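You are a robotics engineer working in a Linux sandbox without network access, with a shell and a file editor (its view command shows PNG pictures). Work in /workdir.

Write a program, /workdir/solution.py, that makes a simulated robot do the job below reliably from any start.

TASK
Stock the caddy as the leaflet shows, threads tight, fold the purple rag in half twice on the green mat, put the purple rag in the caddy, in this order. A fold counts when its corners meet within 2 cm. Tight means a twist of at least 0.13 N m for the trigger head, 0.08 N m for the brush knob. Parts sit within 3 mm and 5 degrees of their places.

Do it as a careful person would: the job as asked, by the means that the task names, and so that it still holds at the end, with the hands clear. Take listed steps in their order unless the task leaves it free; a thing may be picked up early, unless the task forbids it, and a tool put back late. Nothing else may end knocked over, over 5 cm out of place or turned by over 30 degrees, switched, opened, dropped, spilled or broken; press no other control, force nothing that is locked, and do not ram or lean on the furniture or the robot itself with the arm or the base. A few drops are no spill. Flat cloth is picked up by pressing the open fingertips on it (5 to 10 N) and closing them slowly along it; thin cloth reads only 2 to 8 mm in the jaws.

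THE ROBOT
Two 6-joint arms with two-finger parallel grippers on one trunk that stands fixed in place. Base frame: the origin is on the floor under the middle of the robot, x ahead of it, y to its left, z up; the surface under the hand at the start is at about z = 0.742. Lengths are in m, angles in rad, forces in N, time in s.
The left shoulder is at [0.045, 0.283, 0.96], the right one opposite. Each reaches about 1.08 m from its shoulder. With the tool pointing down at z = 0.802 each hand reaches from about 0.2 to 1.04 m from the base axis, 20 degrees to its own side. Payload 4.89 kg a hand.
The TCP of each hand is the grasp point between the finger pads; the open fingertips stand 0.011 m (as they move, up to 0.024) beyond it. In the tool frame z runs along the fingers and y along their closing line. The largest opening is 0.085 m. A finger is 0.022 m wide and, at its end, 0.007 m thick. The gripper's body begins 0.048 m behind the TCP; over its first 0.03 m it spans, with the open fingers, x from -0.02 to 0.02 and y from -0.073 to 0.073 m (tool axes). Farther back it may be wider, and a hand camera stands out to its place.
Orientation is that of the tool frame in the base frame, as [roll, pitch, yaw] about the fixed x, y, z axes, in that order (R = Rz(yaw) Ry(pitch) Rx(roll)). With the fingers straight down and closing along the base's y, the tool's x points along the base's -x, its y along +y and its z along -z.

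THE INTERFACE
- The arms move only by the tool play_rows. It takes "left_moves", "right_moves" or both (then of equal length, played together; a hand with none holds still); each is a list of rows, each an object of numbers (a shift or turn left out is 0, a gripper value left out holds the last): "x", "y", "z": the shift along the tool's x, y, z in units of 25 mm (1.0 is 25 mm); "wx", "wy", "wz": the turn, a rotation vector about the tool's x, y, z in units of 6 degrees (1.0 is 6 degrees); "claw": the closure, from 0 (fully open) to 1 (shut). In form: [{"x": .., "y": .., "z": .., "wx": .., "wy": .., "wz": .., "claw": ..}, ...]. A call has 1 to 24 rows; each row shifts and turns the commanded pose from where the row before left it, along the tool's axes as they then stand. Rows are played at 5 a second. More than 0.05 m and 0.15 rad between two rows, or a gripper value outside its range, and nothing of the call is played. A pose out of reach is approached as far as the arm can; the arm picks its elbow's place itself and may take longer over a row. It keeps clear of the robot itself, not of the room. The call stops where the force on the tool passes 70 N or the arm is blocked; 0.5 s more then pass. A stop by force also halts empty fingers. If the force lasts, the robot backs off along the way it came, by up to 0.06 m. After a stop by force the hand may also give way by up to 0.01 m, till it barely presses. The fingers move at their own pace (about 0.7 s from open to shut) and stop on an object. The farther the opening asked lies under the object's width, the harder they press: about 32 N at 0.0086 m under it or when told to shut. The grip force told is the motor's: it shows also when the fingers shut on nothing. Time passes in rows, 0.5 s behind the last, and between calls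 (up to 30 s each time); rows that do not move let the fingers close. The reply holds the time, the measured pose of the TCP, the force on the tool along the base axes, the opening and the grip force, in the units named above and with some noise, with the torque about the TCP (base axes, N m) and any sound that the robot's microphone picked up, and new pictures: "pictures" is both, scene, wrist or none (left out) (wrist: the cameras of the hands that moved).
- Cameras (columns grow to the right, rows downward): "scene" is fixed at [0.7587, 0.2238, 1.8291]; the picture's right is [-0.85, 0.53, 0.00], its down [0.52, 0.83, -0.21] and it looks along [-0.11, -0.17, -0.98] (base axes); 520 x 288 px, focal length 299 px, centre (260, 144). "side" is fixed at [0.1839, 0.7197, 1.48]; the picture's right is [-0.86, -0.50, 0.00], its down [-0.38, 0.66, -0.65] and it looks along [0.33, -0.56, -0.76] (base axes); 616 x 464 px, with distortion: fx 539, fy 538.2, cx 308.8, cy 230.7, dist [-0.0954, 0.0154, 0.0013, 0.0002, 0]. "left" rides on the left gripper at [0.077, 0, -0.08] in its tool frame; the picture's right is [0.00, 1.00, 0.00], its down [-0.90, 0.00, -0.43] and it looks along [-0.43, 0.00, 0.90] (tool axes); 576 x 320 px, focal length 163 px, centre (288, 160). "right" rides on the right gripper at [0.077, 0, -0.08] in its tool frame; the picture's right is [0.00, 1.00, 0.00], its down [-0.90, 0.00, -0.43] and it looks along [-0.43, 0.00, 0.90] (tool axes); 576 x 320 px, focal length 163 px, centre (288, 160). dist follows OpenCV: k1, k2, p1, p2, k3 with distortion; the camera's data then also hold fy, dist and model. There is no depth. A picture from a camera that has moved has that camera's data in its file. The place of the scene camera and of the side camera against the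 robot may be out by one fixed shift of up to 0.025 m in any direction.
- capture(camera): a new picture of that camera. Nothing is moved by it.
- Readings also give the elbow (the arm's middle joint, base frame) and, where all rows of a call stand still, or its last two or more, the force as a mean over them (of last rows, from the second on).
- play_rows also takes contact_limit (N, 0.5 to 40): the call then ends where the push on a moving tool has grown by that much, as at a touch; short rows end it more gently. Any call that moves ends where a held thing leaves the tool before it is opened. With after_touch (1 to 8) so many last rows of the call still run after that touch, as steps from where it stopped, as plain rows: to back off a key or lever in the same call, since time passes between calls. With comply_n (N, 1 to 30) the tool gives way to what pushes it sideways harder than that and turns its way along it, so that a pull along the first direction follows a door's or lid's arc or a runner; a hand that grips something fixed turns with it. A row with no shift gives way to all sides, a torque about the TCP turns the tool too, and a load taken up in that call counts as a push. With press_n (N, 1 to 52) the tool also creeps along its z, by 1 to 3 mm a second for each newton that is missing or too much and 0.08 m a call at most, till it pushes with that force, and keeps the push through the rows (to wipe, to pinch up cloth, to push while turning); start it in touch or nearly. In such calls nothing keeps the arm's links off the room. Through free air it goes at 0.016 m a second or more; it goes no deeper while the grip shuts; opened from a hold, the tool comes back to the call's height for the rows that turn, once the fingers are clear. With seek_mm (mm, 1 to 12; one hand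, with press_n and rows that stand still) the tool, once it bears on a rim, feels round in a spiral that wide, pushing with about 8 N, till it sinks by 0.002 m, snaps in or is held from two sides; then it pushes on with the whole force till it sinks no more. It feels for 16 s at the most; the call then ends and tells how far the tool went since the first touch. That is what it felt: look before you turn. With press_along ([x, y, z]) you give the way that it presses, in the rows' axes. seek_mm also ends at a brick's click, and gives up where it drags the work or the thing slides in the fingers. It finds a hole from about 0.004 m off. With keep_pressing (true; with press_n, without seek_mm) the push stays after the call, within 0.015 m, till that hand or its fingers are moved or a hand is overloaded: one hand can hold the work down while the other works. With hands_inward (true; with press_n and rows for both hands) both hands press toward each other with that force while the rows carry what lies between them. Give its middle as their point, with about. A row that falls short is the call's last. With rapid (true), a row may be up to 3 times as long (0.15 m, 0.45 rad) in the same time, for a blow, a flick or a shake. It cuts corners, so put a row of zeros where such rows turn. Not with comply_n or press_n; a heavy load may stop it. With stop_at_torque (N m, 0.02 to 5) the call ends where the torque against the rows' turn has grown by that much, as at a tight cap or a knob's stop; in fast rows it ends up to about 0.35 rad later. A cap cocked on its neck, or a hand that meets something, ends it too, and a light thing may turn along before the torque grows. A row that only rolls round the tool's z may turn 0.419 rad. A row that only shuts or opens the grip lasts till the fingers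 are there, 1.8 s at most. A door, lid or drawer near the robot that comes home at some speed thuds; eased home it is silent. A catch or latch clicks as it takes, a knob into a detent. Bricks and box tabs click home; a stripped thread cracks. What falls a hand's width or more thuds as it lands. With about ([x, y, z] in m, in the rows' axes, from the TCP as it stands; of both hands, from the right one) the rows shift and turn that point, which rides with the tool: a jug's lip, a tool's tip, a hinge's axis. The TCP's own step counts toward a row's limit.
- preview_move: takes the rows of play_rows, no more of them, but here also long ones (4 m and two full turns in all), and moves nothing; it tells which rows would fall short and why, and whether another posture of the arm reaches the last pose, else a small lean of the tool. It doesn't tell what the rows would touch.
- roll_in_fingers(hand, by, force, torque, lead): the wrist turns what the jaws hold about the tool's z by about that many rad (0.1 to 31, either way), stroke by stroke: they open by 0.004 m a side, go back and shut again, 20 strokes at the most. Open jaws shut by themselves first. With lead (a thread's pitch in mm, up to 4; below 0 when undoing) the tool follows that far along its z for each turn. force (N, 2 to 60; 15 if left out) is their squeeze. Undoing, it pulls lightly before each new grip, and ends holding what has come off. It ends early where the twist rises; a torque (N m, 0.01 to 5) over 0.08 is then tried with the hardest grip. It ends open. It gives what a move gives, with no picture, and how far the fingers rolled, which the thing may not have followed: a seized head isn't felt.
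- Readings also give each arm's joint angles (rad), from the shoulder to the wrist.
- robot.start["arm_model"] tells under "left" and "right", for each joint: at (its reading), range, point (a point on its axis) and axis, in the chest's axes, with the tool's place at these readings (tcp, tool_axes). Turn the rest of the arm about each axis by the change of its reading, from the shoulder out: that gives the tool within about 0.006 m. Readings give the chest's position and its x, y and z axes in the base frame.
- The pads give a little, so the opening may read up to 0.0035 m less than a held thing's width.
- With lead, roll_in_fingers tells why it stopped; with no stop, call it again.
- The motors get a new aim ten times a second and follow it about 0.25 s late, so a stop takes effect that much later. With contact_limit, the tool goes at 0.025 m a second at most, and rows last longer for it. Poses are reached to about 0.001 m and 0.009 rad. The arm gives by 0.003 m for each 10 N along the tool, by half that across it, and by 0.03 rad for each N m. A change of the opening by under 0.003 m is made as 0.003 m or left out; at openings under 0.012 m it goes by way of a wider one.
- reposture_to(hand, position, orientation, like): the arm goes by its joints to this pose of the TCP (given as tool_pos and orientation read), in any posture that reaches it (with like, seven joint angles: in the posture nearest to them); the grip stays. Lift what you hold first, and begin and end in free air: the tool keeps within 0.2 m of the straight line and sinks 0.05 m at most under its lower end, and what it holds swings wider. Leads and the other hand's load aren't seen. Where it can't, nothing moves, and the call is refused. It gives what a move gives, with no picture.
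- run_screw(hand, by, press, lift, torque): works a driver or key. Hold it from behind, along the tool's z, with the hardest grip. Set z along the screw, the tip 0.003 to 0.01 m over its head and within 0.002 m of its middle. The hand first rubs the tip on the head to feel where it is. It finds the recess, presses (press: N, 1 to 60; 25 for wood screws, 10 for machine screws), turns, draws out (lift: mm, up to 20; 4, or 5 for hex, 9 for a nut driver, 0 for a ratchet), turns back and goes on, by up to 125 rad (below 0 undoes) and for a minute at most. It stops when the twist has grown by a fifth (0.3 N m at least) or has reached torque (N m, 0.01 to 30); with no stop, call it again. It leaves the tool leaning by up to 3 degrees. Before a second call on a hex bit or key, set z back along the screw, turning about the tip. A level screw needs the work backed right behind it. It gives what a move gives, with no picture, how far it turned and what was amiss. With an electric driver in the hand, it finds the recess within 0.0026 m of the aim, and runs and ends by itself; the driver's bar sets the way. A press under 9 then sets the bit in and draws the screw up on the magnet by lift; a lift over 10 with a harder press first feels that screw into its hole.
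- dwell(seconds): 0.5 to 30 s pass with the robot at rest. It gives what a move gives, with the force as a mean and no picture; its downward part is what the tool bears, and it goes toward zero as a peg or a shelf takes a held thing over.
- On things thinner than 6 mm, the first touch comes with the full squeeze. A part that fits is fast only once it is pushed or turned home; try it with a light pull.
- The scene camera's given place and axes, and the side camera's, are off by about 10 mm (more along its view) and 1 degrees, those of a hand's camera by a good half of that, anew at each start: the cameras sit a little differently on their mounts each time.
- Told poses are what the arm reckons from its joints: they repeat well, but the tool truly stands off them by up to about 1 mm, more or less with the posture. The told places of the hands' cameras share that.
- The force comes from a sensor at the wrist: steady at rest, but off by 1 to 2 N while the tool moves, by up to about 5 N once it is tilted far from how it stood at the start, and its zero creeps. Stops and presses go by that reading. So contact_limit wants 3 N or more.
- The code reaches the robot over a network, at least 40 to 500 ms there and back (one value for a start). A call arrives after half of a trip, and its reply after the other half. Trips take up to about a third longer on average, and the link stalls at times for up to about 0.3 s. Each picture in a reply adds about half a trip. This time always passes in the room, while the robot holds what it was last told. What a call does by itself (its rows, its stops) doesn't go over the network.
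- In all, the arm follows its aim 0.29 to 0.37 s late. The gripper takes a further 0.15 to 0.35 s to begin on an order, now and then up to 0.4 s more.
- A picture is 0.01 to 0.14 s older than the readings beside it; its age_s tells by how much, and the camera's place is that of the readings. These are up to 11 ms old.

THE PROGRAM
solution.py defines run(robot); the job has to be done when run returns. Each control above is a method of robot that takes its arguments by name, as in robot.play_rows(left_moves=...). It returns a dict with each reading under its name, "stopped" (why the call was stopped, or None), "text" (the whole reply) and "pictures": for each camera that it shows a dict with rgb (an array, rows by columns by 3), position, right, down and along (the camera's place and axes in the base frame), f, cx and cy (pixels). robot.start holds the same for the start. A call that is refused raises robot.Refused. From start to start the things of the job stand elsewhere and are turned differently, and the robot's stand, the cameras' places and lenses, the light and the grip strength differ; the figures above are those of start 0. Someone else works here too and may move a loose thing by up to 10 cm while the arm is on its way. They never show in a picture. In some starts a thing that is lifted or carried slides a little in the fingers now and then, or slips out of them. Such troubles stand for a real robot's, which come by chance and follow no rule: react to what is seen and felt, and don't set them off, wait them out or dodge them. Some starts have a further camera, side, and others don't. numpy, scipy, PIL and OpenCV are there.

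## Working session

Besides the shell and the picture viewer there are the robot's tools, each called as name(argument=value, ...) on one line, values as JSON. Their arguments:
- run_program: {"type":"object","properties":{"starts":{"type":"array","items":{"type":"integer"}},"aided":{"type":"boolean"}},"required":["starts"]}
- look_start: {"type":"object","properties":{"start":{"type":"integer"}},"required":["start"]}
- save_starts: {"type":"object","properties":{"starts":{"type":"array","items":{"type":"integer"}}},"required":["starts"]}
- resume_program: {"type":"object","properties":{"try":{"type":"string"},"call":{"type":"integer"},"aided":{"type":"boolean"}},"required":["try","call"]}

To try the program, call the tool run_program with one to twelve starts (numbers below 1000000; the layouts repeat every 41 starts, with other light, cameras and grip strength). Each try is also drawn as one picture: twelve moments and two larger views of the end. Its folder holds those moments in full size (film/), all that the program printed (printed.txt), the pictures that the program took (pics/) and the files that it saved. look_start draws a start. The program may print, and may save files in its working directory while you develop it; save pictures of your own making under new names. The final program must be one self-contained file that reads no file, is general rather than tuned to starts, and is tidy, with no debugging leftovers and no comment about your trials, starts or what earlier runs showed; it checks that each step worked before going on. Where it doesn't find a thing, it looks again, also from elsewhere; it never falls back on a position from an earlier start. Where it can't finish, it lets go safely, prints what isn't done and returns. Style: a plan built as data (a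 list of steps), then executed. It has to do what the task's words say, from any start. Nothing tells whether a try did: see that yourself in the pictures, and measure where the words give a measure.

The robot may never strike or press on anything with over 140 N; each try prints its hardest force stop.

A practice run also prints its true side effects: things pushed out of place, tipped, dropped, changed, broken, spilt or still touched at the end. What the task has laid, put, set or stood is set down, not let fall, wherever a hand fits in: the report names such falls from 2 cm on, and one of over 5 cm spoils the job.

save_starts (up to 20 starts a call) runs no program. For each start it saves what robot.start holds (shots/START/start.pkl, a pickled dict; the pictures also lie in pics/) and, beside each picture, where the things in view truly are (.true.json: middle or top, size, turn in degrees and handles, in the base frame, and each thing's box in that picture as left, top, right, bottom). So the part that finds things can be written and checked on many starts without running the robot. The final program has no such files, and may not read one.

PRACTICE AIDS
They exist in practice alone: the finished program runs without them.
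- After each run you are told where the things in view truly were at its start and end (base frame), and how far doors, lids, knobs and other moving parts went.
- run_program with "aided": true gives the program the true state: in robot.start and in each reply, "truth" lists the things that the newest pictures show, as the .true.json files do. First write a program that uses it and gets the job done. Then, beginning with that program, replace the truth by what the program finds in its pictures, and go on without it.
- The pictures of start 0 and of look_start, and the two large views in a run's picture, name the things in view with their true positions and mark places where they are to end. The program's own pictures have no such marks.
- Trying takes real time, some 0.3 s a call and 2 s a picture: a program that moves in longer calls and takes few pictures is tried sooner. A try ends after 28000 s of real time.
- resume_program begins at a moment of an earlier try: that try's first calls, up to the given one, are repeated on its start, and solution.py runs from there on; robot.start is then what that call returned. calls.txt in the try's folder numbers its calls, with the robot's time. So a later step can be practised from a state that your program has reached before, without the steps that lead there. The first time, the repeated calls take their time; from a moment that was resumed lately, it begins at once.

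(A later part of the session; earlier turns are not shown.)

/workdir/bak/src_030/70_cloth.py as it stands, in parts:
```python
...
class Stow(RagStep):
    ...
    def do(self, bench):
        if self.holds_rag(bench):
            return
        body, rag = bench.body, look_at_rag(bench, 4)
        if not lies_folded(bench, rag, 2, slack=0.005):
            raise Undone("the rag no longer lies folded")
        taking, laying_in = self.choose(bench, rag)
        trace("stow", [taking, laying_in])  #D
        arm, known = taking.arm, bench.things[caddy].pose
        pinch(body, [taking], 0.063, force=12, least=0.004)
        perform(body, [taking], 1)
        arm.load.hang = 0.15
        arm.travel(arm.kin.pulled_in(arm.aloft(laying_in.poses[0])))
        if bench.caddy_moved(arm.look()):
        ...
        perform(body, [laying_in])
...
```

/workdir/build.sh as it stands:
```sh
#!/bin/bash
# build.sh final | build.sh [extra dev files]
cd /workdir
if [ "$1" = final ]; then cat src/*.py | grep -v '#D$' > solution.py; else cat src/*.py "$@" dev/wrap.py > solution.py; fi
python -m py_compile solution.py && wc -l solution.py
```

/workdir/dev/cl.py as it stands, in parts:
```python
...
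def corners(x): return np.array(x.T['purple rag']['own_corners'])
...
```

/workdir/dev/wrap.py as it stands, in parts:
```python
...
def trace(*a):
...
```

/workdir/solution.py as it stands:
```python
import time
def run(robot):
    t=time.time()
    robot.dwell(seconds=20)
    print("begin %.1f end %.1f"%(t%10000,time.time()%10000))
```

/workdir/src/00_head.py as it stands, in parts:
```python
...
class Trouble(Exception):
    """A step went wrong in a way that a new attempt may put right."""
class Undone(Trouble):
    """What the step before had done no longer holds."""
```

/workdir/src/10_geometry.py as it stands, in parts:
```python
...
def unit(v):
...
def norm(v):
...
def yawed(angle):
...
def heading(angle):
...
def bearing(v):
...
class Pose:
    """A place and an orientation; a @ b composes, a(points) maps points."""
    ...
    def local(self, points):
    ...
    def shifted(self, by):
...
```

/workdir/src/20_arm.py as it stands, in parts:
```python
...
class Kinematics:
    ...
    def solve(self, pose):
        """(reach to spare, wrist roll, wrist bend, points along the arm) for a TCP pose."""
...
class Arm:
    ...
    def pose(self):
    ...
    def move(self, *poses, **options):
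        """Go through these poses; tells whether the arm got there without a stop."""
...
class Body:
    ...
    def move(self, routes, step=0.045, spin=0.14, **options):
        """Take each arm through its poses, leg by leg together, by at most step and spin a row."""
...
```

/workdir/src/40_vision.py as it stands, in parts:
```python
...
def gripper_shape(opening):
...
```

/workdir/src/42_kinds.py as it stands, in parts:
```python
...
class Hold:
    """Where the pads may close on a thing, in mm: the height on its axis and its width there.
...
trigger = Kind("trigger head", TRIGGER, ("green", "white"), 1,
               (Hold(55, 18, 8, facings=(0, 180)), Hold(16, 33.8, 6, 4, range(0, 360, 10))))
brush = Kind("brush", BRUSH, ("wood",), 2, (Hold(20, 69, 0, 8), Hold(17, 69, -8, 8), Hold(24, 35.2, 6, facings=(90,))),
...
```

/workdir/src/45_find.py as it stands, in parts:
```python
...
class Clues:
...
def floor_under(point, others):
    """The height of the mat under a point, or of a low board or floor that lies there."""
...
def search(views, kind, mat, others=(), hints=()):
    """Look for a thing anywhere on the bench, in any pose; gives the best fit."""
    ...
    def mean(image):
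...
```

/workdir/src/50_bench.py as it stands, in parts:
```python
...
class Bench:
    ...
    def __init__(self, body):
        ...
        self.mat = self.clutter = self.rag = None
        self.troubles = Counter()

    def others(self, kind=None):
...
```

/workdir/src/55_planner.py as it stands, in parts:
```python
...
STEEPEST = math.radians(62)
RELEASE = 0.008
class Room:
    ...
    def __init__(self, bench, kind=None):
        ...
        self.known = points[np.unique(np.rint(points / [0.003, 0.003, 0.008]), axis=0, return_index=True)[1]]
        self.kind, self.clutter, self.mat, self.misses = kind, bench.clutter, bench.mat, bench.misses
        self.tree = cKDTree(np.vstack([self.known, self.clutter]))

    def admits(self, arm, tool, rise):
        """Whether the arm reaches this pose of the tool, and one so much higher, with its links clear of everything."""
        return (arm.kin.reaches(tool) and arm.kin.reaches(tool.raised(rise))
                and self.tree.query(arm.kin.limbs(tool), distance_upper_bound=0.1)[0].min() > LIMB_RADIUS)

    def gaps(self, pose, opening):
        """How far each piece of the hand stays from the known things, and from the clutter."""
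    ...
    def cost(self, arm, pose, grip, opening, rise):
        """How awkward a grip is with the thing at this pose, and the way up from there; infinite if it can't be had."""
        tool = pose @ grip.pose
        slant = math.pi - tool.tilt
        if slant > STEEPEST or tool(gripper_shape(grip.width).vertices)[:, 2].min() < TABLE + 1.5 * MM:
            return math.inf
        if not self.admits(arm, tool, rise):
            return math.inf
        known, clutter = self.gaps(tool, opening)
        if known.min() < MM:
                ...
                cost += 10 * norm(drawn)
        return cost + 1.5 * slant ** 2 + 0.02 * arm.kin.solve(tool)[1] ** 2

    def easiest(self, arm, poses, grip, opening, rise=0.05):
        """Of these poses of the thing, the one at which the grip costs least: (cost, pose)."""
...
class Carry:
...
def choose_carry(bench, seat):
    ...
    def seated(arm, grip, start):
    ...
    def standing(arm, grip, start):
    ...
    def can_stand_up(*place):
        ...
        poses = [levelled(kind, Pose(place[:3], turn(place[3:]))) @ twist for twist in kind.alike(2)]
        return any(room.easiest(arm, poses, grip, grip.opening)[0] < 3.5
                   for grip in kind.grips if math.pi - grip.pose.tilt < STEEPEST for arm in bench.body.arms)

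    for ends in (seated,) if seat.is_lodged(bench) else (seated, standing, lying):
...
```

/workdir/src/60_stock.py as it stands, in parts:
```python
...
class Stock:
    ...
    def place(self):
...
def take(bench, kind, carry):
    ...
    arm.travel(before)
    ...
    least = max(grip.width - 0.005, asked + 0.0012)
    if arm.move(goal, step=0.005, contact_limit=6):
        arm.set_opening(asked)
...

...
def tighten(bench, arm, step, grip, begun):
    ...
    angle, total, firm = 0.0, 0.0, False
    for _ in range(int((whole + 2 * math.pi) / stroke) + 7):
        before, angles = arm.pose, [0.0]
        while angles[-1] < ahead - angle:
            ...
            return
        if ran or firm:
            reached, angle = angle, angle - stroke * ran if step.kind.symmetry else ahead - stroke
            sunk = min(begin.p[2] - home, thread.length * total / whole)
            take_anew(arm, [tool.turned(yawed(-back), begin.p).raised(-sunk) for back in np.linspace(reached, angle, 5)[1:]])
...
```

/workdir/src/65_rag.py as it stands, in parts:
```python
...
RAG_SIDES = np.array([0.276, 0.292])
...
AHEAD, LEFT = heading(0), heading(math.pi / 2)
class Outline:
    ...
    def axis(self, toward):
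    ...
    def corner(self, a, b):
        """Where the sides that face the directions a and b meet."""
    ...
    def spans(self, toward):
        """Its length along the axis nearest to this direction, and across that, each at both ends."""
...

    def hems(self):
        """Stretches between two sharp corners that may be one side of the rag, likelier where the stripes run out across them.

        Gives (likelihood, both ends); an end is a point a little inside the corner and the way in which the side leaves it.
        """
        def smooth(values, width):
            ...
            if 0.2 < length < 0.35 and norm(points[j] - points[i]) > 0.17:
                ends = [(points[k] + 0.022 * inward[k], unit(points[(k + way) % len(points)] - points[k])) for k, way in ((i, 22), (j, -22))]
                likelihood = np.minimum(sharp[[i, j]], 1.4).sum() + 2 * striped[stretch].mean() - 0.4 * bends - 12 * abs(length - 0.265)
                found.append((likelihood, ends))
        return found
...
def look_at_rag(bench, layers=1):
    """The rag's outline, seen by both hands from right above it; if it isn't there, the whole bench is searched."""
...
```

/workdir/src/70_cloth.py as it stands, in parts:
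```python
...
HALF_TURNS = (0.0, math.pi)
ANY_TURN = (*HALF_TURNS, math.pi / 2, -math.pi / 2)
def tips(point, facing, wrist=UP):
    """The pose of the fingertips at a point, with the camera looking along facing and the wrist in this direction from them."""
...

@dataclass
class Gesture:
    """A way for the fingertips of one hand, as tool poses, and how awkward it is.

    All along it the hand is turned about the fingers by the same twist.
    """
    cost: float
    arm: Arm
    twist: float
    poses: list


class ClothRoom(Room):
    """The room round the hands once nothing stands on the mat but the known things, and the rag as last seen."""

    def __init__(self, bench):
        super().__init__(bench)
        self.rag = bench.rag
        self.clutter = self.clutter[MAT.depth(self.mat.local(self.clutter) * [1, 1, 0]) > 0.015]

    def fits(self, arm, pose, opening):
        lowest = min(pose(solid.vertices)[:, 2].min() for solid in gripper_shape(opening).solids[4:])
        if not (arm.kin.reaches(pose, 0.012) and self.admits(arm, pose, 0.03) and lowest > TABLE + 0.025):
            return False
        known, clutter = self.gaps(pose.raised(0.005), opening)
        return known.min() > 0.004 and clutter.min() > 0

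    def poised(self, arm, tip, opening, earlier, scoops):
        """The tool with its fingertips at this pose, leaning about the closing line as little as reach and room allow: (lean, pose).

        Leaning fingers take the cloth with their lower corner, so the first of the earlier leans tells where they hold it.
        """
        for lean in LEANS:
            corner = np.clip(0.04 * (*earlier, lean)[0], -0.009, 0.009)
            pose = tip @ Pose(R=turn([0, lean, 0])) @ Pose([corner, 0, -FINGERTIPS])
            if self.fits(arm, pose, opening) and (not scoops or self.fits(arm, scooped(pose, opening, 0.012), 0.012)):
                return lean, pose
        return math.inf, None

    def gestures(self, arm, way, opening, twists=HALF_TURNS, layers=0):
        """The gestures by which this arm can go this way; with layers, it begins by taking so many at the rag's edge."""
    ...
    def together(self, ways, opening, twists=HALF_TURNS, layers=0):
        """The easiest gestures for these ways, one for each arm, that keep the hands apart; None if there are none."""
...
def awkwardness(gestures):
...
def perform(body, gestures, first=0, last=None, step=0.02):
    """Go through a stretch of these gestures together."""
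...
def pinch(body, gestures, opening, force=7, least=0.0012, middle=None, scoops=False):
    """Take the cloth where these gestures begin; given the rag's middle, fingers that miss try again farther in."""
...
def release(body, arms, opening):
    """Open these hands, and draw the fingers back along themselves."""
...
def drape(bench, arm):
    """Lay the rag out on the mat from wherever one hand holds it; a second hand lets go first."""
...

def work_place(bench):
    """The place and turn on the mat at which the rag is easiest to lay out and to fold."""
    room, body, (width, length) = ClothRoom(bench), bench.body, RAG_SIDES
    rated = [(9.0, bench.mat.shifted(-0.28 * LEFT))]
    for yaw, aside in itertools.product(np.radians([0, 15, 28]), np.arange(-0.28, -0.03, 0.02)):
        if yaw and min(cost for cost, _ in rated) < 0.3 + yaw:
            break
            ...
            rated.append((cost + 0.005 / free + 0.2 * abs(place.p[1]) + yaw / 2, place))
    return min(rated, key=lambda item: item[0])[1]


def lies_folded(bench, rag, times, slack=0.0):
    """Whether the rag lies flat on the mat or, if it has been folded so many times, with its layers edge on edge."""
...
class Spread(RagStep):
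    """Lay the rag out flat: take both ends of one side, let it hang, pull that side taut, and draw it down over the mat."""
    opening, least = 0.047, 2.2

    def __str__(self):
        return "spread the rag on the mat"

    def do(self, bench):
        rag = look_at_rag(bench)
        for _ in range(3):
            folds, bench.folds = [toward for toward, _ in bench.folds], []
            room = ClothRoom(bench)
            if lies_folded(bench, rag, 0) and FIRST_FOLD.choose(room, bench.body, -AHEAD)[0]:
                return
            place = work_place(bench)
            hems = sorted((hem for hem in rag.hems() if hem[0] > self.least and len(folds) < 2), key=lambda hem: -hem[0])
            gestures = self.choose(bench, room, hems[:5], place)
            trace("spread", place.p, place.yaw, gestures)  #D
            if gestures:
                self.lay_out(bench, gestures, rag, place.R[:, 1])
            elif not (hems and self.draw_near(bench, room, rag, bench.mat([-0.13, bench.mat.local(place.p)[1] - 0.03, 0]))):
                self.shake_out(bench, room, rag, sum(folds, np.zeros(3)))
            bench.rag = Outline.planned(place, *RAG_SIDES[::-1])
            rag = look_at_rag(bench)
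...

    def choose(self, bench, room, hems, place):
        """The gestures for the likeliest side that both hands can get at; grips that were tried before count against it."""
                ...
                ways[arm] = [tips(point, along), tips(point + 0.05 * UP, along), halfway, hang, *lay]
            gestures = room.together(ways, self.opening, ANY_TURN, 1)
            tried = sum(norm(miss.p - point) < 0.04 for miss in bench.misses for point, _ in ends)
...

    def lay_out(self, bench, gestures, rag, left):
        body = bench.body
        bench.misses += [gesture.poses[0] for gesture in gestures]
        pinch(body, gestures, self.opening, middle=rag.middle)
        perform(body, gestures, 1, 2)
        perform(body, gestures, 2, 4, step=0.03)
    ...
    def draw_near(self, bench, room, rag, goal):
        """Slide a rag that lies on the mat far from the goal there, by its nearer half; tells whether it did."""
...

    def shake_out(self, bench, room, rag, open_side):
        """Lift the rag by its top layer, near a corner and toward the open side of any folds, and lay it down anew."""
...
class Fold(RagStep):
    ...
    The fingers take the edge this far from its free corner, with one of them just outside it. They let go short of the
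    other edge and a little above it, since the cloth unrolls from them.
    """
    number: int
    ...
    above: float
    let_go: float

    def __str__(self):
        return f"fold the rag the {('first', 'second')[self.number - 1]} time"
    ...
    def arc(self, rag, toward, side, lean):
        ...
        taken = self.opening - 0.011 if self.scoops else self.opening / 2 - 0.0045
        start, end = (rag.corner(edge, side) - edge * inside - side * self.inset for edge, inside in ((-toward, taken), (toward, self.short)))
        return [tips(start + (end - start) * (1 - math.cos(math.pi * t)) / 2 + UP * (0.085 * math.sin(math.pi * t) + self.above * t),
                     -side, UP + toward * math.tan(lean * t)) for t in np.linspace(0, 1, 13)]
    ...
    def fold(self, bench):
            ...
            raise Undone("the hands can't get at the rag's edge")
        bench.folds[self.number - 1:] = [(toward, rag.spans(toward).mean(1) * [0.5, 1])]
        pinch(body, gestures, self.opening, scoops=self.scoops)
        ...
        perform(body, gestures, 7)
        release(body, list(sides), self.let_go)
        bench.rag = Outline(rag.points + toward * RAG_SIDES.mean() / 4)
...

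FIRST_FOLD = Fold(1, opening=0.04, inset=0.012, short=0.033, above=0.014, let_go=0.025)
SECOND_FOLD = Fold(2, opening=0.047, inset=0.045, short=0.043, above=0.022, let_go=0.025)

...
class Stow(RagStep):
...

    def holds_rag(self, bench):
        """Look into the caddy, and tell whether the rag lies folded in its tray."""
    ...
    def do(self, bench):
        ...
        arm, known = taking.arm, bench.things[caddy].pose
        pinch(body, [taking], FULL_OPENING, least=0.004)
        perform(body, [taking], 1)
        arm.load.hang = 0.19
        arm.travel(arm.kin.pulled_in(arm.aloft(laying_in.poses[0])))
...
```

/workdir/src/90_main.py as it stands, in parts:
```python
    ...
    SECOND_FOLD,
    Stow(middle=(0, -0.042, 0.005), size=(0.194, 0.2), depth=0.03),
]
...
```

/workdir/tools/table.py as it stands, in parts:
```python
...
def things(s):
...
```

```bash
cd /workdir; cp -r src bak/src_033; python - <<'EOF'
import re
def sub(path, old, new, count=1):
    s=open(path).read()
    assert s.count(old)>=1, (path, old[:60])
    assert count!=1 or s.count(old)==1, ('multi', path, old[:60])
    open(path,'w').write(s.replace(old,new))
C='src/70_cloth.py'
# ---- stow
s=open(C).read()
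i=s.index('@dataclass\nclass Stow'); j=s.index('    def holds_rag')
s=s[:i]+'''@dataclass
class Stow(RagStep):
    """Carry the folded rag to the tray, which has this middle and size in the caddy, and lay it down there.

    The fingers scoop up all layers of the first fold's open edge, this far from the corners.
    """
    middle: tuple
    size: tuple
    opening: float
    inset: float

    def __str__(self):
        return "put the rag in the caddy"

    def sides(self, bench, rag):
        return [rag.axis(toward) for toward, _ in bench.folds]

    def ways(self, bench, rag, quarter):
        """The ways to take the rag up and to lay it down, with the edge in the hand facing this side of the tray."""
        (front, edge), box, taken = self.sides(bench, rag), bench.things[caddy].pose, self.opening - 0.011
        start, hang = rag.corner(edge, front) - taken * front - self.inset * edge, rag.spans(front)[0].mean() - taken
        taking = [tips(start - back * front + height * UP, -edge, UP + lean * front)
                  for back, height, lean in ((0, 0, 0), (0.03, 0.09, 0.21), (0.05, 0.17, 0.21))]
        turned = heading(box.yaw + quarter * math.pi / 2)
        spin = yawed(bearing(turned) - bearing(front))
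        end = box(self.middle) + spin @ (start - rag.middle) + 0.008 * turned
        laying_in = [Pose(end - back * turned + height * UP, spin @ taking[-1].R)
                     for back, height in ((hang, hang + 0.07), (hang, hang + 0.008), (0, 0.016))]
        return taking, laying_in

    def choose(self, bench, rag):
        room, rated = ClothRoom(bench), []
        for arm, quarter, twist in itertools.product(bench.body.arms, range(4), HALF_TURNS):
            taking, laying_in = self.ways(bench, rag, quarter)
            gestures = room.gestures(arm, taking, self.opening, [twist], 4) + room.gestures(arm, laying_in, 0.055, [twist])
            if len(gestures) == 2:
                rolls = [arm.kin.solve(gesture.poses[0])[1] for gesture in gestures]
                gap = min(next(room.gaps(pose, 0.055))[2:].min() for pose in gestures[1].poses)
                rated.append((awkwardness(gestures) + 0.05 * abs(rolls[1] - rolls[0]) - 20 * gap, gestures))
        if not rated:
            raise Undone("no hand can carry the rag from there to the caddy")
        return min(rated, key=lambda item: item[0])[1]

'''+s[j:]
open(C,'w').write(s)
sub(C,'pinch(body, [taking], FULL_OPENING, least=0.004)','pinch(body, [taking], self.opening, force=10, least=0.004, scoops=True)')
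sub(C,'arm.load.hang = 0.19','arm.load.hang = 0.15')
sub('src/90_main.py','size=(0.194, 0.2), depth=0.03)','size=(0.194, 0.2), opening=0.07, inset=0.04)')
# ---- F2
sub(C,'''    other edge and a little above it, since the cloth unrolls from them.
''','''    other edge and a little above it, since the cloth unrolls from them. Two layers creep over the crease and toward their corner.
''')
sub(C,'''    let_go: float

    def __str__''','''    creep: float

    def __str__''')
sub(C,'''        start, end = (rag.corner(edge, side) - edge * inside - side * self.inset for edge, inside in ((-toward, taken), (toward, self.short)))
''','''        start = rag.corner(-toward, side) + toward * taken - side * self.inset
        end = rag.corner(toward, side) - toward * self.short - side * (self.inset + self.creep)
''')
sub(C,'rag.spans(toward).mean(1) * [0.5, 1])]','rag.spans(toward).mean(1) * [0.5, 1] + [self.creep, 0])]')
sub(C,'release(body, list(sides), self.let_go)','release(body, list(sides), 0.025)')
sub(C,'above=0.014, let_go=0.025)','above=0.014, creep=0.0)')
sub(C,'short=0.043, above=0.022, let_go=0.025)','short=0.04, above=0.022, creep=0.003)')
# ---- spread
sub(C,'''    """Lay the rag out flat: take both ends of one side, let it hang, pull that side taut, and draw it down over the mat."""
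    opening, least = 0.047, 2.2
''','''    """Lay the rag out flat: take both ends of one side, let it hang, pull that side taut, and draw it down over the mat.

    Where the rag lies doubled, the fingers stand closer together and well inside its edge, so as to take the top layer alone.
    """
    wide, narrow, least = 0.047, 0.034, 2.2
''')
sub(C,'''        rag = look_at_rag(bench)
        for _ in range(3):
            folds, bench.folds = [toward for toward, _ in bench.folds], []
''','''        rag, gestures = look_at_rag(bench), None
        for _ in range(4):
            folds, bench.folds = [toward for toward, _ in bench.folds], []
''')
sub(C,'''            place = work_place(bench)
            hems = sorted((hem for hem in rag.hems() if hem[0] > self.least and len(folds) < 2), key=lambda hem: -hem[0])
            gestures = self.choose(bench, room, hems[:5], place)
            trace("spread", place.p, place.yaw, gestures)  #D
            if gestures:
                self.lay_out(bench, gestures, rag, place.R[:, 1])
            elif not (hems and self.draw_near(bench, room, rag, bench.mat([-0.13, bench.mat.local(place.p)[1] - 0.03, 0]))):
                self.shake_out(bench, room, rag, sum(folds, np.zeros(3)))
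''','''            place, open_side = work_place(bench), sum(folds, np.zeros(3))
            doubled = rag.area < 0.7 * RAG_SIDES.prod() and bool(folds or gestures)
            hems = sorted((hem for hem in rag.hems(0.04 if doubled else 0.022, open_side) if hem[0] > self.least and len(folds) < 2),
                          key=lambda hem: -hem[0])
            gestures = self.choose(bench, ClothRoom(bench), hems[:5], place, doubled)
            trace("spread", place.p, place.yaw, gestures, "doubled" if doubled else "")  #D
            if gestures:
                self.lay_out(bench, gestures, rag, place.R[:, 1], self.narrow if doubled else self.wide)
            elif not (hems and self.draw_near(bench, room, rag, bench.mat([-0.13, bench.mat.local(place.p)[1] - 0.03, 0]))):
                shake_out(bench, rag, open_side)
''')
sub(C,'def choose(self, bench, room, hems, place):','def choose(self, bench, room, hems, place, doubled):')
sub(C,'gestures = room.together(ways, self.opening, ANY_TURN, 1)','gestures = room.together(ways, self.wide, ANY_TURN, 0 if doubled else 1)')
sub(C,'''    def lay_out(self, bench, gestures, rag, left):
        body = bench.body
        bench.misses += [gesture.poses[0] for gesture in gestures]
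        pinch(body, gestures, self.opening, middle=rag.middle)
''','''    def lay_out(self, bench, gestures, rag, left, opening):
        body = bench.body
        bench.misses += [gesture.poses[0] for gesture in gestures]
        pinch(body, gestures, opening, middle=rag.middle)
''')
s=open(C).read()
i=s.index('    def shake_out'); j=s.index('@dataclass\nclass Fold')
s=s[:i].rstrip()+'\n\n\n'+s[j:]
k=s.index('def work_place')
s=s[:k]+'''def shake_out(bench, rag, open_side, opening=0.034):
    """Lift the rag by its top layer, near a corner and toward the open side of any folds, and lay it down anew."""
    room, random, points = ClothRoom(bench), np.random.default_rng(len(bench.misses)), rag.points[::8] - rag.middle
    for point in sorted(points, key=lambda point: random.normal(0, 0.015) - norm(point) - point @ open_side):
        inward = -unit(point)
        point = rag.middle + point + 0.04 * inward
        way = [tips(point * [1, 1, 0] + UP * (floor_under(point, bench.others()) + height), inward) for height in (0, 0.06, 0.15)]
        gestures = min((room.together({arm: way}, opening, ANY_TURN) for arm in bench.body.arms), key=awkwardness)
        if gestures:
            bench.misses.append(gestures[0].poses[0])
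            pinch(bench.body, gestures, opening, middle=rag.middle)
            perform(bench.body, gestures, 1)
            return drape(bench, gestures[0].arm)
    raise Trouble("no hand can get at the rag")


'''+s[k:]
open(C,'w').write(s)
R='src/65_rag.py'
sub(R,'def hems(self):','def hems(self, inside, open_side):')
sub(R,'''an end is a point a little inside the corner and the way in which the side leaves it.
''','''an end is a point this far inside the corner and the way in which the side leaves it.
        Of a rag that has been folded, the open side is likelier than the crease.
''')
sub(R,'points[k] + 0.022 * inward[k]','points[k] + inside * inward[k]')
sub(R,'found.append((likelihood, ends))','found.append((likelihood - inward[stretch].mean(0) @ open_side, ends))')
# ---- work place
sub(C,'''    """The place and turn on the mat at which the rag is easiest to lay out and to fold."""
    room, body, (width, length) = ClothRoom(bench), bench.body, RAG_SIDES
    rated = [(9.0, bench.mat.shifted(-0.28 * LEFT))]
    for yaw, aside in itertools.product(np.radians([0, 15, 28]), np.arange(-0.28, -0.03, 0.02)):
''','''    """The place and turn on the mat at which the rag is easiest to lay out and to fold; if need be, the arms pass things closer."""
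    room, body, (width, length) = ClothRoom(bench), bench.body, RAG_SIDES
    rated = [(9.0, bench.mat.shifted(-0.28 * LEFT))]
    for yaw, aside in itertools.product(np.radians([0, 15, 21, 28]), np.arange(-0.28, -0.03, 0.02)):
''')
sub(C,'''    return min(rated, key=lambda item: item[0])[1]


def lies_folded''','''    cost, place = min(rated, key=lambda item: item[0])
    if cost >= 9 and bench.clearance > 0.06:
        bench.clearance -= 0.008
        return work_place(bench)
    return place


def lies_folded''')
B='src/50_bench.py'
sub(B,'self.troubles = Counter()','self.troubles, self.clearance = Counter(), LIMB_RADIUS')
P='src/55_planner.py'
sub(P,'''self.kind, self.clutter, self.mat, self.misses = kind, bench.clutter, bench.mat, bench.misses''','''self.kind, self.clutter, self.mat, self.misses, self.clearance = kind, bench.clutter, bench.mat, bench.misses, bench.clearance''')
sub(P,'[0].min() > LIMB_RADIUS)','[0].min() > self.clearance)')
# ---- trigger
sub('src/42_kinds.py','Hold(16, 33.8, 6, 4, range(0, 360, 10))))','Hold(16, 33.8, 6, 4, range(0, 360, 10)), Hold(16, 33.8, 2.5, 4, range(0, 360, 10))))')
sub(P,'''        slant = math.pi - tool.tilt
        if slant > STEEPEST or tool(gripper_shape(grip.width).vertices)[:, 2].min() < TABLE + 1.5 * MM:
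            return math.inf
        if not self.admits(arm, tool, rise):
            return math.inf
''','''        slant, floor = math.pi - tool.tilt, tool(gripper_shape(grip.width).vertices)[:, 2].min() - TABLE
        if slant > STEEPEST or floor < 0.5 * MM or not self.admits(arm, tool, rise):
            return math.inf
''')
sub(P,'return cost + 1.5 * slant ** 2 +','return cost + max(0.0, 1.5 - floor / MM) + 1.5 * slant ** 2 +')
sub(P,'''        return any(room.easiest(arm, poses, grip, grip.opening)[0] < 3.5
                   for grip in kind.grips if math.pi - grip.pose.tilt < STEEPEST for arm in bench.body.arms)
''','''        return any(room.easiest(arm, poses, grip, grip.opening)[0] < 3.5 and holds_upright(arm, grip)
                   for grip in kind.grips if math.pi - grip.pose.tilt < STEEPEST for arm in bench.body.arms)

    @functools.cache
    def holds_upright(arm, grip):
        poses = standing(arm, grip, None) + seated(arm, grip, None)
        return any(room.cost(arm, pose, grip, grip.width + RELEASE, 0.05) < math.inf for pose in poses)
''')
S='src/60_stock.py'
sub(S,'if arm.move(goal, step=0.005, contact_limit=6):','if arm.move(goal, step=0.005, contact_limit=6) or norm(arm.pose.p - goal.p) < 0.001:')
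sub(S,'''    for _ in range(int((whole + 2 * math.pi) / stroke) + 7):
''','''    for _ in range(2 * int((whole + 2 * math.pi) / stroke) + 10):
''')
sub(S,'''            return
        if ran or firm:
''','''            return
        if total > whole + 4 * math.pi:
            break
        if ran or firm:
''')
EOF
sed -n 1,200p dev/wrap.py
```

```text
# ---- development aids (not in the final program)
import pickle, time, traceback, os, re
np.set_printoptions(precision=3, suppress=True, linewidth=250)
CAP=3400
class D: items=[]; T={}; bench=None; out=None; t0=time.time()
NAMES={'bottle':'square bottle','brush':'seat brush'}
def truth_error(name,s,R=None):
    t=D.T.get(NAMES.get(name,name))
    if t is None or 'centre' not in t: return ''
    e=(s.middle-t['centre'])*1000
    if name=='caddy': return 'err %s yaw %.1f'%(e[:2].round(1),wrap(math.degrees(s.pose.yaw)-t['yaw'],360))
    return 'err %s tilt %d/%d'%((e if R is None else e@R).round(1),math.degrees(s.pose.tilt),t['tilt'])
def trace(*a):
    if a[0]=='carry':
        c=a[1]; T0,T1=c.start@c.grip.pose,c.end@c.grip.pose
        a=('carry %s cost %.2f rank %d slant %d>%d home %s'%(c.arm.side,c.cost,c.grip.rank,180-math.degrees(T0.tilt),180-math.degrees(T1.tilt),c.home),c.start.p,c.end.p)
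    elif a[0]=='in hand': arm=a[1]; a=(a[0],truth_error(arm.load.name,Sighting(arm.load.kind.shape,arm.held),arm.pose.R))
    elif a[0]=='rag':
        t=D.T.get('purple rag'); o=a[1]; a=('rag',)+((o.middle[:2],'area %.4f'%o.area) if o else ('NONE',))
        if t:
            C=np.array(t['own_corners']); a+=('open',t.get('lies_open'),'top %.0f'%((t['top_z']-TABLE)*1000),'d01,12,23,30,02,13',[int(1000*norm(C[i]-C[j])) for i,j in((0,1),(1,2),(2,3),(3,0),(0,2),(1,3))],'cz',((C[:,2]-TABLE)*1000).round())
    elif a[0]=='pinch':
        arm,g=a[1:]; a=('  pinch',arm.side,'w %.1f'%(arm.opening*1000),'dz %.1f'%((arm.pose.p[2]-g.p[2])*1000),arm.force.round(1))
    elif a[0]=='drag':
        t=D.T.get('purple rag'); C=np.array(t['own_corners']) if t else np.zeros((1,3)); e=(C-a[3])[np.linalg.norm((C-a[3])[:,:2],axis=1).argmin()]
        a=('  drag %.0f %.0f'%(a[1]*1000,a[2]*1000),'true-seen',(e[:2]*1000).round())
    elif a[0] in('spread','fold','stow'):
        a=(*a[:-1],' '.join('%s tw%d lean%d c%.1f at %s'%(g.arm.side,math.degrees(g.twist),round(180-math.degrees(g.poses[0].tilt)),g.cost,g.poses[0].p[:2]) for g in a[-1]) if a[-1] else 'NONE')
    print('%4.0f #%d v%d'%(D.bench.body.readings['clock'],D.calls,len(D.items)-1),*a,file=D.out,flush=True)
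def dev_begin(bench):
    D.bench=bench; D.out=open('dev.txt','w'); D.calls=0; D.items=[]; D.T={}; D.t0=time.time()
    def truths(r):
        for t in r.get('truth') or []: D.T[t['name']+('_top' if 'top' in t else '')]=t
    truths(bench.body.robot.start)
    call=Body.call
    def logged(self,name,**k):
        if time.time()-D.t0>CAP or D.calls>2500: raise RuntimeError('dev cap')
        r=call(self,name,**k); D.calls+=1; truths(r)
        if r.get('stopped') and not any(x in r['stopped'] for x in ('torque grew','changed by as much')): trace('STOPPED',r['stopped'])
        for l in r['text'].split('\n'):
            if 'sound' in l.lower() or 'heard' in l.lower(): trace('SOUND',l[:150])
        if name=='capture':
            arm=getattr(self,k['camera']); pic=dict(r['pictures'][arm.side]); pic['jpg']=cv2.imencode('.png',pic.pop('rgb'))[1]
            D.items.append(dict(tag=getattr(D,'tag',''),side=arm.side,pic=pic,readings={k:v for k,v in self.readings.items() if k.startswith(SIDES)},truth=dict(D.T),call=D.calls,
                mount=(arm.mount.p,arm.mount.R),load=arm.load and arm.load.kind and (arm.load.name,arm.load.pose.p,arm.load.pose.R),things={k.name:(s.pose.p,s.pose.R) for k,s in bench.things.items()},mat=bench.mat and (bench.mat.p,bench.mat.R)))
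        return r
    Body.call=logged
    rec=Bench.recognise
    def recognise(self,views,kind):
        s=rec(self,views,kind); trace('  found',kind.name,'n%d merit %.2f'%(len(views),s.merit),s.middle,'tilt %d'%math.degrees(s.pose.tilt),truth_error(kind.name,s)); return s
    Bench.recognise=recognise
    ref=refine
    def refine2(views,kind,pose,others=(),reaches=(3,2,1.5,1.5),play=ANY_WAY):
        s=ref(views,kind,pose,others,reaches,play)
        if len(views)==1 or play is IN_SEAT: trace('  check',kind.name,'n%d merit %.2f score %.2f/%d gap %.1f'%(len(views),s.merit,s.score,s.seen,kind.gap(s.pose,pose)*1000),(s.drift()[:3]*1000).round(1),truth_error(kind.name,s))
        return s
    globals()['refine']=refine2
GO_ON=True
main_carry=carry_out
def carry_out(bench,plan):
    if 'dev_plan' in globals():
        globals()['CAP']=1600; return dev_plan(bench)
    if not GO_ON: return main_carry(bench,plan)
    global ATTEMPTS
    left=[]; ATTEMPTS=4
    for step in plan[:9]:
        if left and time.time()-D.t0>1500: left.append(step); continue
        if main_carry(bench,[step]):
            left.append(step); ATTEMPTS=2
            try: free_hands(bench)
            except Trouble: pass
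    trace('STOCKED real %.0f'%(time.time()-D.t0)); ATTEMPTS=5
    return left+main_carry(bench,plan[9:])
main_run=run
def run(robot):
    try: main_run(robot)
    except Exception: print(traceback.format_exc()[-300:]); trace(traceback.format_exc())
    finally:
        trace('END real %.0f cpu %.0f'%(time.time()-D.t0,time.process_time()))
        pickle.dump(dict(start={k:v for k,v in robot.start.items()},items=D.items,clutter=D.bench.clutter),open('log.pkl','wb'))
```

```bash
cd /workdir; cat tools/t46.py tools/t53.py tools/t55.py tools/t22.py; grep -h "peck\|press left" runs/03[01]_*/dev.txt | wc -l; for r in runs/030_*; do n=$(grep -c "press left" $r/dev.txt); echo $r $n; done
```

```text
exec(open('tools/rv.py').read().split("if __name__")[0])
run,i=sys.argv[1].split(':'); i=int(i); b,V=rlog(run,[i]); bench=Bench(b); v=V[i]; bench.mat=v.mat; bench.things=v.things; bench.clutter=b.clutter
step=PLAN[int(sys.argv[2])]; kind=step.kind; room=Room(bench,kind)
print(bench.things[kind].middle,math.degrees(bench.things[kind].pose.tilt),len(kind.grips))
starts=[levelled(kind,bench.things[kind].pose)@t for t in kind.alike()]
home=bench.things[caddy].pose@step.place
for arm in b.arms:
    spots=room.free_spots({arm,b.nearest(home.p)}); print(arm.side,[s.p[:2].round(2) for s in spots])
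    for g in kind.grips:
        c,s=room.easiest(arm,starts,g,g.opening)
        up=math.pi-g.pose.tilt<STEEPEST
        T=s@g.pose
        if up and math.pi-T.tilt<STEEPEST:
            e=room.easiest(arm,[p for sp in spots for p in resting(kind,sp,np.eye(3))],g,g.width+RELEASE)[0]
            print('  r%d pick %.1f slant %d cam %.2f | stand %.1f slant %d cam %.2f'%(g.rank,c,180-math.degrees(T.tilt),T.R[2,0],e,180-math.degrees(g.pose.tilt),g.pose.R[2,0]),arm.kin.reaches(T),room.admits(arm,T,0.05),'low %.1f'%((T(gripper_shape(g.width).vertices)[:,2].min()-TABLE)*1000),'roll %.1f bend %.1f'%arm.kin.solve(T)[1:3])
exec(open('tools/rv.py').read().split("if __name__")[0])
run,i=sys.argv[1].split(':'); i=int(i); b,V=rlog(run,[i]); bench=Bench(b); bench.mat=V[i].mat; bench.things=V[i].things; bench.clutter=b.clutter
print(bench.mat.p,math.degrees(bench.mat.yaw),{k.name:bench.mat.local(s.middle).round(2)[:2].tolist() for k,s in bench.things.items()})
room, body, (width, length) = ClothRoom(bench), bench.body, RAG_SIDES
for yaw, aside in itertools.product(np.radians([0, 15, 28]), np.arange(-0.28, -0.12, 0.02)):
    nearest = min(-0.003, MAT.vertices[:, 0].min() + 0.012 + (length * math.cos(yaw) + width * math.sin(yaw)) / 2)
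    place = bench.mat @ Pose([max(nearest, min(0.64 - bench.mat.p[0], 0.018)), aside, 0], yawed(yaw))
    flat, halved = (Outline.planned(place @ Pose(AHEAD * (part - length) / 2), part + 0.016, width) for part in (length, length / 2))
    free = np.linalg.norm(np.maximum(abs(place.local(room.known))[:, :2] - [length / 2, width / 2], 0), axis=1).min()
    c=[awkwardness(room.together({body.left: laying(place, 1)[::2], body.right: laying(place, -1)[::2]}, 0.035))]
    for fold, room.rag in ((FIRST_FOLD, flat), (SECOND_FOLD, halved)): c.append(awkwardness(fold.choose(room, body, -place.R[:, 0])[0]))
    print(round(math.degrees(yaw)),round(aside,2),'free %.3f off %.3f'%(free,MAT.depth(bench.mat.local(flat.points)).max()),np.round(c,1))
exec(open('tools/rv.py').read().split("if __name__")[0])
run,name=sys.argv[1:3]; b,V=rlog(run,list(range(11))); views=[V[i] for i in range(10)]; bench=Bench(b); bench.mat=V[10].mat; bench.things=V[10].things; kind=KINDS[name]
c=np.array(V[9].truth[NAMES.get(name,name)]['centre']); print(c,bench.mat.local(c))
s=best_fit(views,kind,[Pose(c-kind.shape.middle)],bench.others(kind)); print('true fit',s.merit,s.score,s.seen)
for col in kind.telling: print(col,[(p-c).round(2).tolist() for p in seeds(views,kind,col,lambda p:within_bench(bench.mat,p),12)])
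near=sorted(views,key=lambda v:norm(v.pose.p-c))[:5]
save([overlay(v,[],c,(50,50),2.5,lab) for lab in (False,True) for v in near],5)
exec(open('tools/rv.py').read().split("if __name__")[0])
def one(a):
    run,i=a.split(':'); d=pickle.load(open(f'runs/{run}/log.pkl','rb')); i=int(i)%len(d['items']); b,V=rlog(run,[i]); bench=Bench(b); v=V[i]; bench.mat=v.mat; bench.things=v.things; bench.clutter=b.clutter; out=[a]
    for step in PLAN[1:9]:
        t0=time.time(); line=step.kind.name.split()[-1]
        if step.kind in bench.things and not step.is_lodged(bench):
          for i in range(4):
            try: c=choose_carry(bench,step)
            except Trouble as e: line+=' FAIL'; break
            T0,T1=c.start@c.grip.pose,c.end@c.grip.pose
            line+=' %s%.1f r%d %d>%d'%(c.arm.side[0].upper(),c.cost,c.grip.rank,round(180-math.degrees(T0.tilt)),round(180-math.degrees(T1.tilt)))
            if c.home and step.thread: r=Room(bench,step.kind); line+=' arc%.1f'%sum(r.clear_arc(c.arm,c.end,c.grip,w) for w in (1,-1))
            bench.things[step.kind]=Sighting(step.kind.shape,c.end)
            if c.home: break
          out.append(line+' (%.0fs)'%(time.time()-t0))
        bench.seated[step.kind]=step.place; bench.note(caddy,bench.things[caddy])
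    return ' | '.join(out)
from multiprocessing import Pool
for l in Pool(2).map(one,sys.argv[1:],1): print(l)
442
runs/030_start292 2
runs/030_start298 0
runs/030_start299 12
runs/030_start300 3
runs/030_start303 7
runs/030_start305 3
runs/030_start306 20
runs/030_start307 60
runs/030_start309 4
runs/030_start312 1
runs/030_start320 53
runs/030_start325 18
```

```bash
cd /workdir; for r in 320 307; do grep -v "found\|check" runs/030_start$r/dev.txt | grep -n "=====\|TROUBLE\|in hand\|press left" | awk '/press left/{n++; if(n%6) next} {print}' | cut -c1-150 | head -36; echo; done; grep -h "seek" -r runs/0*/dev.txt runs/0*/printed.txt 2>/dev/null | head -5 | cut -c1-300
```

```text
1:   0 #0 v-1 ===== look over the bench
2:  24 #16 v9 ===== put in the bottle
5:  90 #30 v14 in hand err [ 0.1 -0.1 -0.9] tilt 0/1
9: 114 #42 v17 ===== put in the dip tube
12: 152 #56 v22 in hand err [-0.9 -0.2  0.1] tilt 0/0
14: 177 #67 v25 ===== screw on the trigger head
17: 211 #80 v30 in hand err [-0.9 -0.4  0.4] tilt 0/2
32: 321 #130 v33 ===== put in the brush
35: 360 #145 v38 in hand err [ 1.2 -0.2 -0.8] tilt 0/0
39: 371 #151 v38      press left 14.7 [-0.5 -0.2  5.3] rim [11. 19.] 0.07
51: 399 #169 v38      press left 14.5 [-0.7  0.2  4.9] rim [-16.  -1.] 0.07
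63: 427 #187 v38      press left 14.9 [-0.2  0.3  5.4] rim [-19.  11.] 0.07
68: 438 #194 v38 TROUBLE the brush doesn't go into its place
69: 438 #194 v38 ===== put in the brush
73: 510 #230 v53 in hand err [ 1.  -0.6 -0.2] tilt 0/0
77: 532 #242 v56 ===== screw on the brush knob
80: 568 #256 v61 in hand err [ 0.9 -0.4  0.2] tilt 0/0
86: 584 #265 v61      press left 3.3 [-3.2 -3.1  5.5] rim [ 5. 18.] 0.0277
98: 613 #283 v61      press left 4.5 [-0.2 -1.1  7.1] rim [ 1. 16.] 0.0277
110: 641 #301 v61      press left 4.5 [ 0.2 -0.6  5.7] rim [-4. 11.] 0.0277
113: 647 #305 v61 TROUBLE the brush knob doesn't go into its place
114: 647 #305 v61 ===== screw on the brush knob
124: 796 #373 v84 in hand err [-0.1 -0.6 -0.8] tilt 0/180
134: 822 #388 v84      press left 5.0 [ 0.  -0.3  5.2] rim [-0.  7.] 0.0281
146: 850 #406 v84      press left 5.2 [-0.4 -0.3  5.5] rim [ 5. -2.] 0.0281
157: 875 #422 v84 TROUBLE the brush knob doesn't go into its place
158: 875 #422 v84 ===== screw on the brush knob
168:1035 #492 v107 in hand err [-0.2 -0.3 -0.1] tilt 0/0
191:1274 #587 v110 ===== put in the roller handle
194:1312 #601 v115 in hand err [-0.9  0.1  0.7] tilt 0/1
196:1335 #611 v118 ===== put in the lint roll
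199:1376 #625 v123 in hand err [ 0.3 -0.4 -0.2] tilt 0/0
201:1401 #636 v126 ===== put in the roll cover
204:1434 #649 v131 in hand err [ 1.1 -1.   0.2] tilt 0/0
207:1459 #660 v134 ===== spread the rag on the mat
230:1546 #690 v140 ===== fold the rag the first time

1:   0 #0 v-1 ===== look over the bench
2:  26 #16 v9 ===== put in the bottle
5:  99 #32 v14 in hand err [1.4 0.3 0.7] tilt 0/1
11: 130 #47 v17 ===== put in the dip tube
14: 163 #60 v22 in hand err [ 0.5 -1.3  0. ] tilt 0/1
16: 191 #71 v25 ===== screw on the trigger head
26: 335 #123 v40 TROUBLE no hand can get at the trigger head
27: 335 #123 v40 ===== screw on the trigger head
33: 460 #172 v59 in hand err [0.2 0.1 0.4] tilt 0/1
41: 552 #209 v62 ===== put in the brush
44: 629 #234 v70 in hand err [ 0.2 -0.9 -0.7] tilt 0/0
50: 658 #250 v73 ===== screw on the brush knob
53: 696 #264 v78 in hand err [-0.2 -0.2  1. ] tilt 0/0
57: 708 #270 v78      press left 4.5 [-1.4  0.4  8.3] rim [4. 9.] 0.0279
69: 738 #288 v78      press left 4.3 [-0.3 -0.4  8. ] rim [-5.  5.] 0.0279
81: 768 #306 v78      press left 4.5 [-1.   0.2  8.4] rim [ 9. -3.] 0.0279
86: 779 #313 v78 TROUBLE the brush knob doesn't go into its place
87: 779 #313 v78 ===== screw on the brush knob
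94: 916 #368 v97 in hand err [ 0.2 -0.9 -2.1] tilt 0/179
102: 938 #380 v97      press left 6.1 [ 0.  -1.2  7.6] rim [8. 2.] 0.0276
114: 967 #398 v97      press left 6.0 [ 0.5 -1.4  8.1] rim [5. 5.] 0.0276
126: 997 #416 v97      press left 6.1 [-1.1  0.1  9.4] rim [4. 4.] 0.0276
127: 998 #417 v97 TROUBLE the brush knob doesn't go into its place
128: 998 #417 v97 ===== screw on the brush knob
132:1085 #454 v112 in hand err [ 2.2 -0.1  0.6] tilt 0/1
144:1118 #472 v112      press left 3.5 [-0.5 -1.   4.1] rim [52. -0.] 0.0276
152:1143 #485 v112 TROUBLE the brush knob slipped from the right hand
153:1143 #485 v112 ===== screw on the brush knob
156:1215 #517 v127 in hand err [ 1.4 -0.  -0.3] tilt 0/179
164:1237 #529 v127      press left 5.2 [-0.3 -1.1  6.1] rim [2. 3.] 0.0261
176:1267 #547 v127      press left 5.2 [ 0.4 -0.1  6. ] rim [-19. -12.] 0.0261
188:1297 #565 v127      press left 5.3 [-0.9 -0.1  6.2] rim [-1.  6.] 0.0261
189:1298 #566 v127 TROUBLE the brush knob doesn't go into its place
192:1311 #571 v127 ===== spread the rag on the mat
231:1464 #622 v135 TROUBLE the rag doesn't lie flat
232:1464 #622 v135 ===== spread the rag on the mat
```

```bash
cd /workdir; export OMP_NUM_THREADS=1 OPENBLAS_NUM_THREADS=1; ./build.sh; (timeout 200 python tools/t46.py 030_start312:37 3 | awk '$3!="inf"' | head -20) & (timeout 200 python tools/t53.py 031_start333:11 | head -8); wait; ls runs | grep -i "start\(38\|79\|120\|161\|202\|243\|284\|325\)$"
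```

```text
2492 solution.py
[ 0.7498 -0.1088  0.742 ] -0.0823645162148812 {'caddy': [-0.06, 0.15], 'rack': [0.01, 0.41], 'roller handle': [0.04, 0.08], 'dip tube': [0.04, 0.22], 'trigger head': [0.04, 0.24], 'bottle': [0.04, 0.22], 'brush': [0.04, 0.15], 'brush knob': [0.04, 0.15], 'lint roll': [0.04, 0.08], 'roll cover': [0.04, 0.08]}
0 -0.28 free 0.195 off 0.000 [inf inf  0.]
0 -0.26 free 0.175 off 0.000 [inf inf  0.]
0 -0.24 free 0.155 off 0.000 [inf inf  0.]
0 -0.22 free 0.135 off 0.000 [inf inf  0.]
0 -0.2 free 0.115 off 0.000 [inf inf  0.]
0 -0.18 free 0.095 off 0.000 [inf inf  0.]
0 -0.16 free 0.075 off 0.000 [inf inf  0.]
[ 0.5799 -0.0303  0.759 ] 100.96641801023783 994
left [array([ 0.58, -0.03]), array([0.58, 0.03]), array([0.58, 0.09])]
  r1 pick 2.1 slant 43 cam 0.64 | stand inf slant 59 cam -0.87 True True low 1.2 roll -0.2 bend -0.2
  r2 pick 1.7 slant 43 cam 0.64 | stand inf slant 59 cam -0.87 True True low 3.7 roll -0.2 bend -0.2
right [array([ 0.58, -0.03]), array([0.58, 0.03]), array([0.58, 0.09])]
  r1 pick 10.8 slant 43 cam -0.64 | stand 2.5 slant 59 cam 0.87 True True low 1.2 roll -2.4 bend -0.4
  r1 pick 2.1 slant 43 cam 0.64 | stand inf slant 59 cam -0.87 True True low 1.2 roll 0.8 bend -0.4
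  r2 pick 9.8 slant 43 cam -0.64 | stand 2.5 slant 59 cam 0.87 True True low 3.7 roll -2.4 bend -0.4
  r2 pick 1.7 slant 43 cam 0.64 | stand inf slant 59 cam -0.87 True True low 3.7 roll 0.8 bend -0.4
  r2 pick 7.2 slant 57 cam 0.81 | stand 1.7 slant 45 cam -0.71 True True low 2.4 roll 0.6 bend -0.5
027_start243
030_start325
```

```bash
cd /workdir; export OMP_NUM_THREADS=1; grep -h "found brush knob" runs/0{27,28,29,30,31}_*/dev.txt | grep "err" | python -c "
import sys,re,numpy as np
T=[];F=[]
for l in sys.stdin:
    m=float(re.search(r'merit ([-\d.]+)',l)[1]); e=re.search(r'err \[([^\]]*)\]',l)[1].split(); e=np.linalg.norm([float(x) for x in e]); n=re.search(r' n(\d+) ',l)[1]
    (T if e<8 else F).append((m,int(n)))
print(len(T),sorted(T)[:14]); print(len(F),sorted(F)[-14:])"; python tools/rv.py 2 raw 030_start325:0,1,3,7; grep -n "knob" runs/030_start325/dev.txt | head -12 | cut -c1-160; grep "caddy n10\|rag " runs/030_start325/dev.txt | head -3 | cut -c1-160
```

```text
86 [(0.6, 10), (0.68, 10), (0.68, 10), (0.69, 10), (0.69, 10), (0.69, 10), (0.7, 10), (0.7, 10), (0.7, 10), (0.7, 10), (0.7, 10), (0.71, 10), (0.71, 10), (0.72, 10)]
102 [(0.56, 3), (0.56, 3), (0.56, 3), (0.56, 3), (0.56, 3), (0.56, 3), (0.56, 3), (0.56, 3), (0.56, 3), (0.56, 10), (0.56, 10), (0.56, 10), (0.57, 3), (0.58, 3)]
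9:  24 #16 v9   found brush knob n10 merit 0.50 [ 0.635 -0.569  0.756] tilt 15 
126: 557 #237 v49 ===== screw on the brush knob
127: 572 #243 v52   found brush knob n3 merit 0.55 [ 0.634 -0.618  0.755] tilt 0 err [ -56.5 -380.8   -0.4] tilt 0/0
129: 584 #246 v53   check brush knob n1 merit 0.37 score 0.30/62 gap 0.7 [ 0.1 -0.6  0.2] err [ -56.4 -381.5   -0.3] tilt 0/0
130: 598 #252 v56   found brush knob n3 merit 0.58 [ 0.634 -0.622  0.765] tilt 8 err [ -56.4 -384.7    9.7] tilt 8/0
131: 610 #258 v59   found brush knob n3 merit 0.56 [ 0.632 -0.573  0.76 ] tilt 19 err [ -58.4 -336.3    4.7] tilt 19/0
133: 618 #261 v60   check brush knob n1 merit 0.36 score 0.28/63 gap 1.1 [0.8 0.3 0.5] err [ -57.5 -336.     5.2] tilt 19/0
134: 631 #267 v63   found brush knob n3 merit 0.53 [ 0.632 -0.569  0.76 ] tilt 19 err [ -58.  -332.5    4.9] tilt 19/0
135: 659 #283 v73   found brush knob n10 merit 0.55 [ 0.63  -0.564  0.758] tilt 26 err [ -60.2 -327.3    3. ] tilt 26/0
136: 679 #290 v76   found brush knob n3 merit 0.50 [ 0.634 -0.574  0.755] tilt 0 err [ -56.2 -337.2   -0.4] tilt 0/0
137: 708 #306 v86   found brush knob n10 merit 0.54 [ 0.631 -0.61   0.757] tilt 35 err [ -59.2 -372.6    2.1] tilt 35/0
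138: 727 #313 v89   found brush knob n3 merit 0.54 [ 0.635 -0.572  0.762] tilt 19 err [ -54.7 -335.2    7. ] tilt 19/0
  24 #16 v9   found caddy n10 merit 0.60 [0.586 0.136 0.766] tilt 0 err [-0.7  0.3] yaw 0.2
  24 #16 v9   found caddy n10 merit 0.67 [0.586 0.136 0.766] tilt 0 err [-0.9  0.2] yaw 0.3
```

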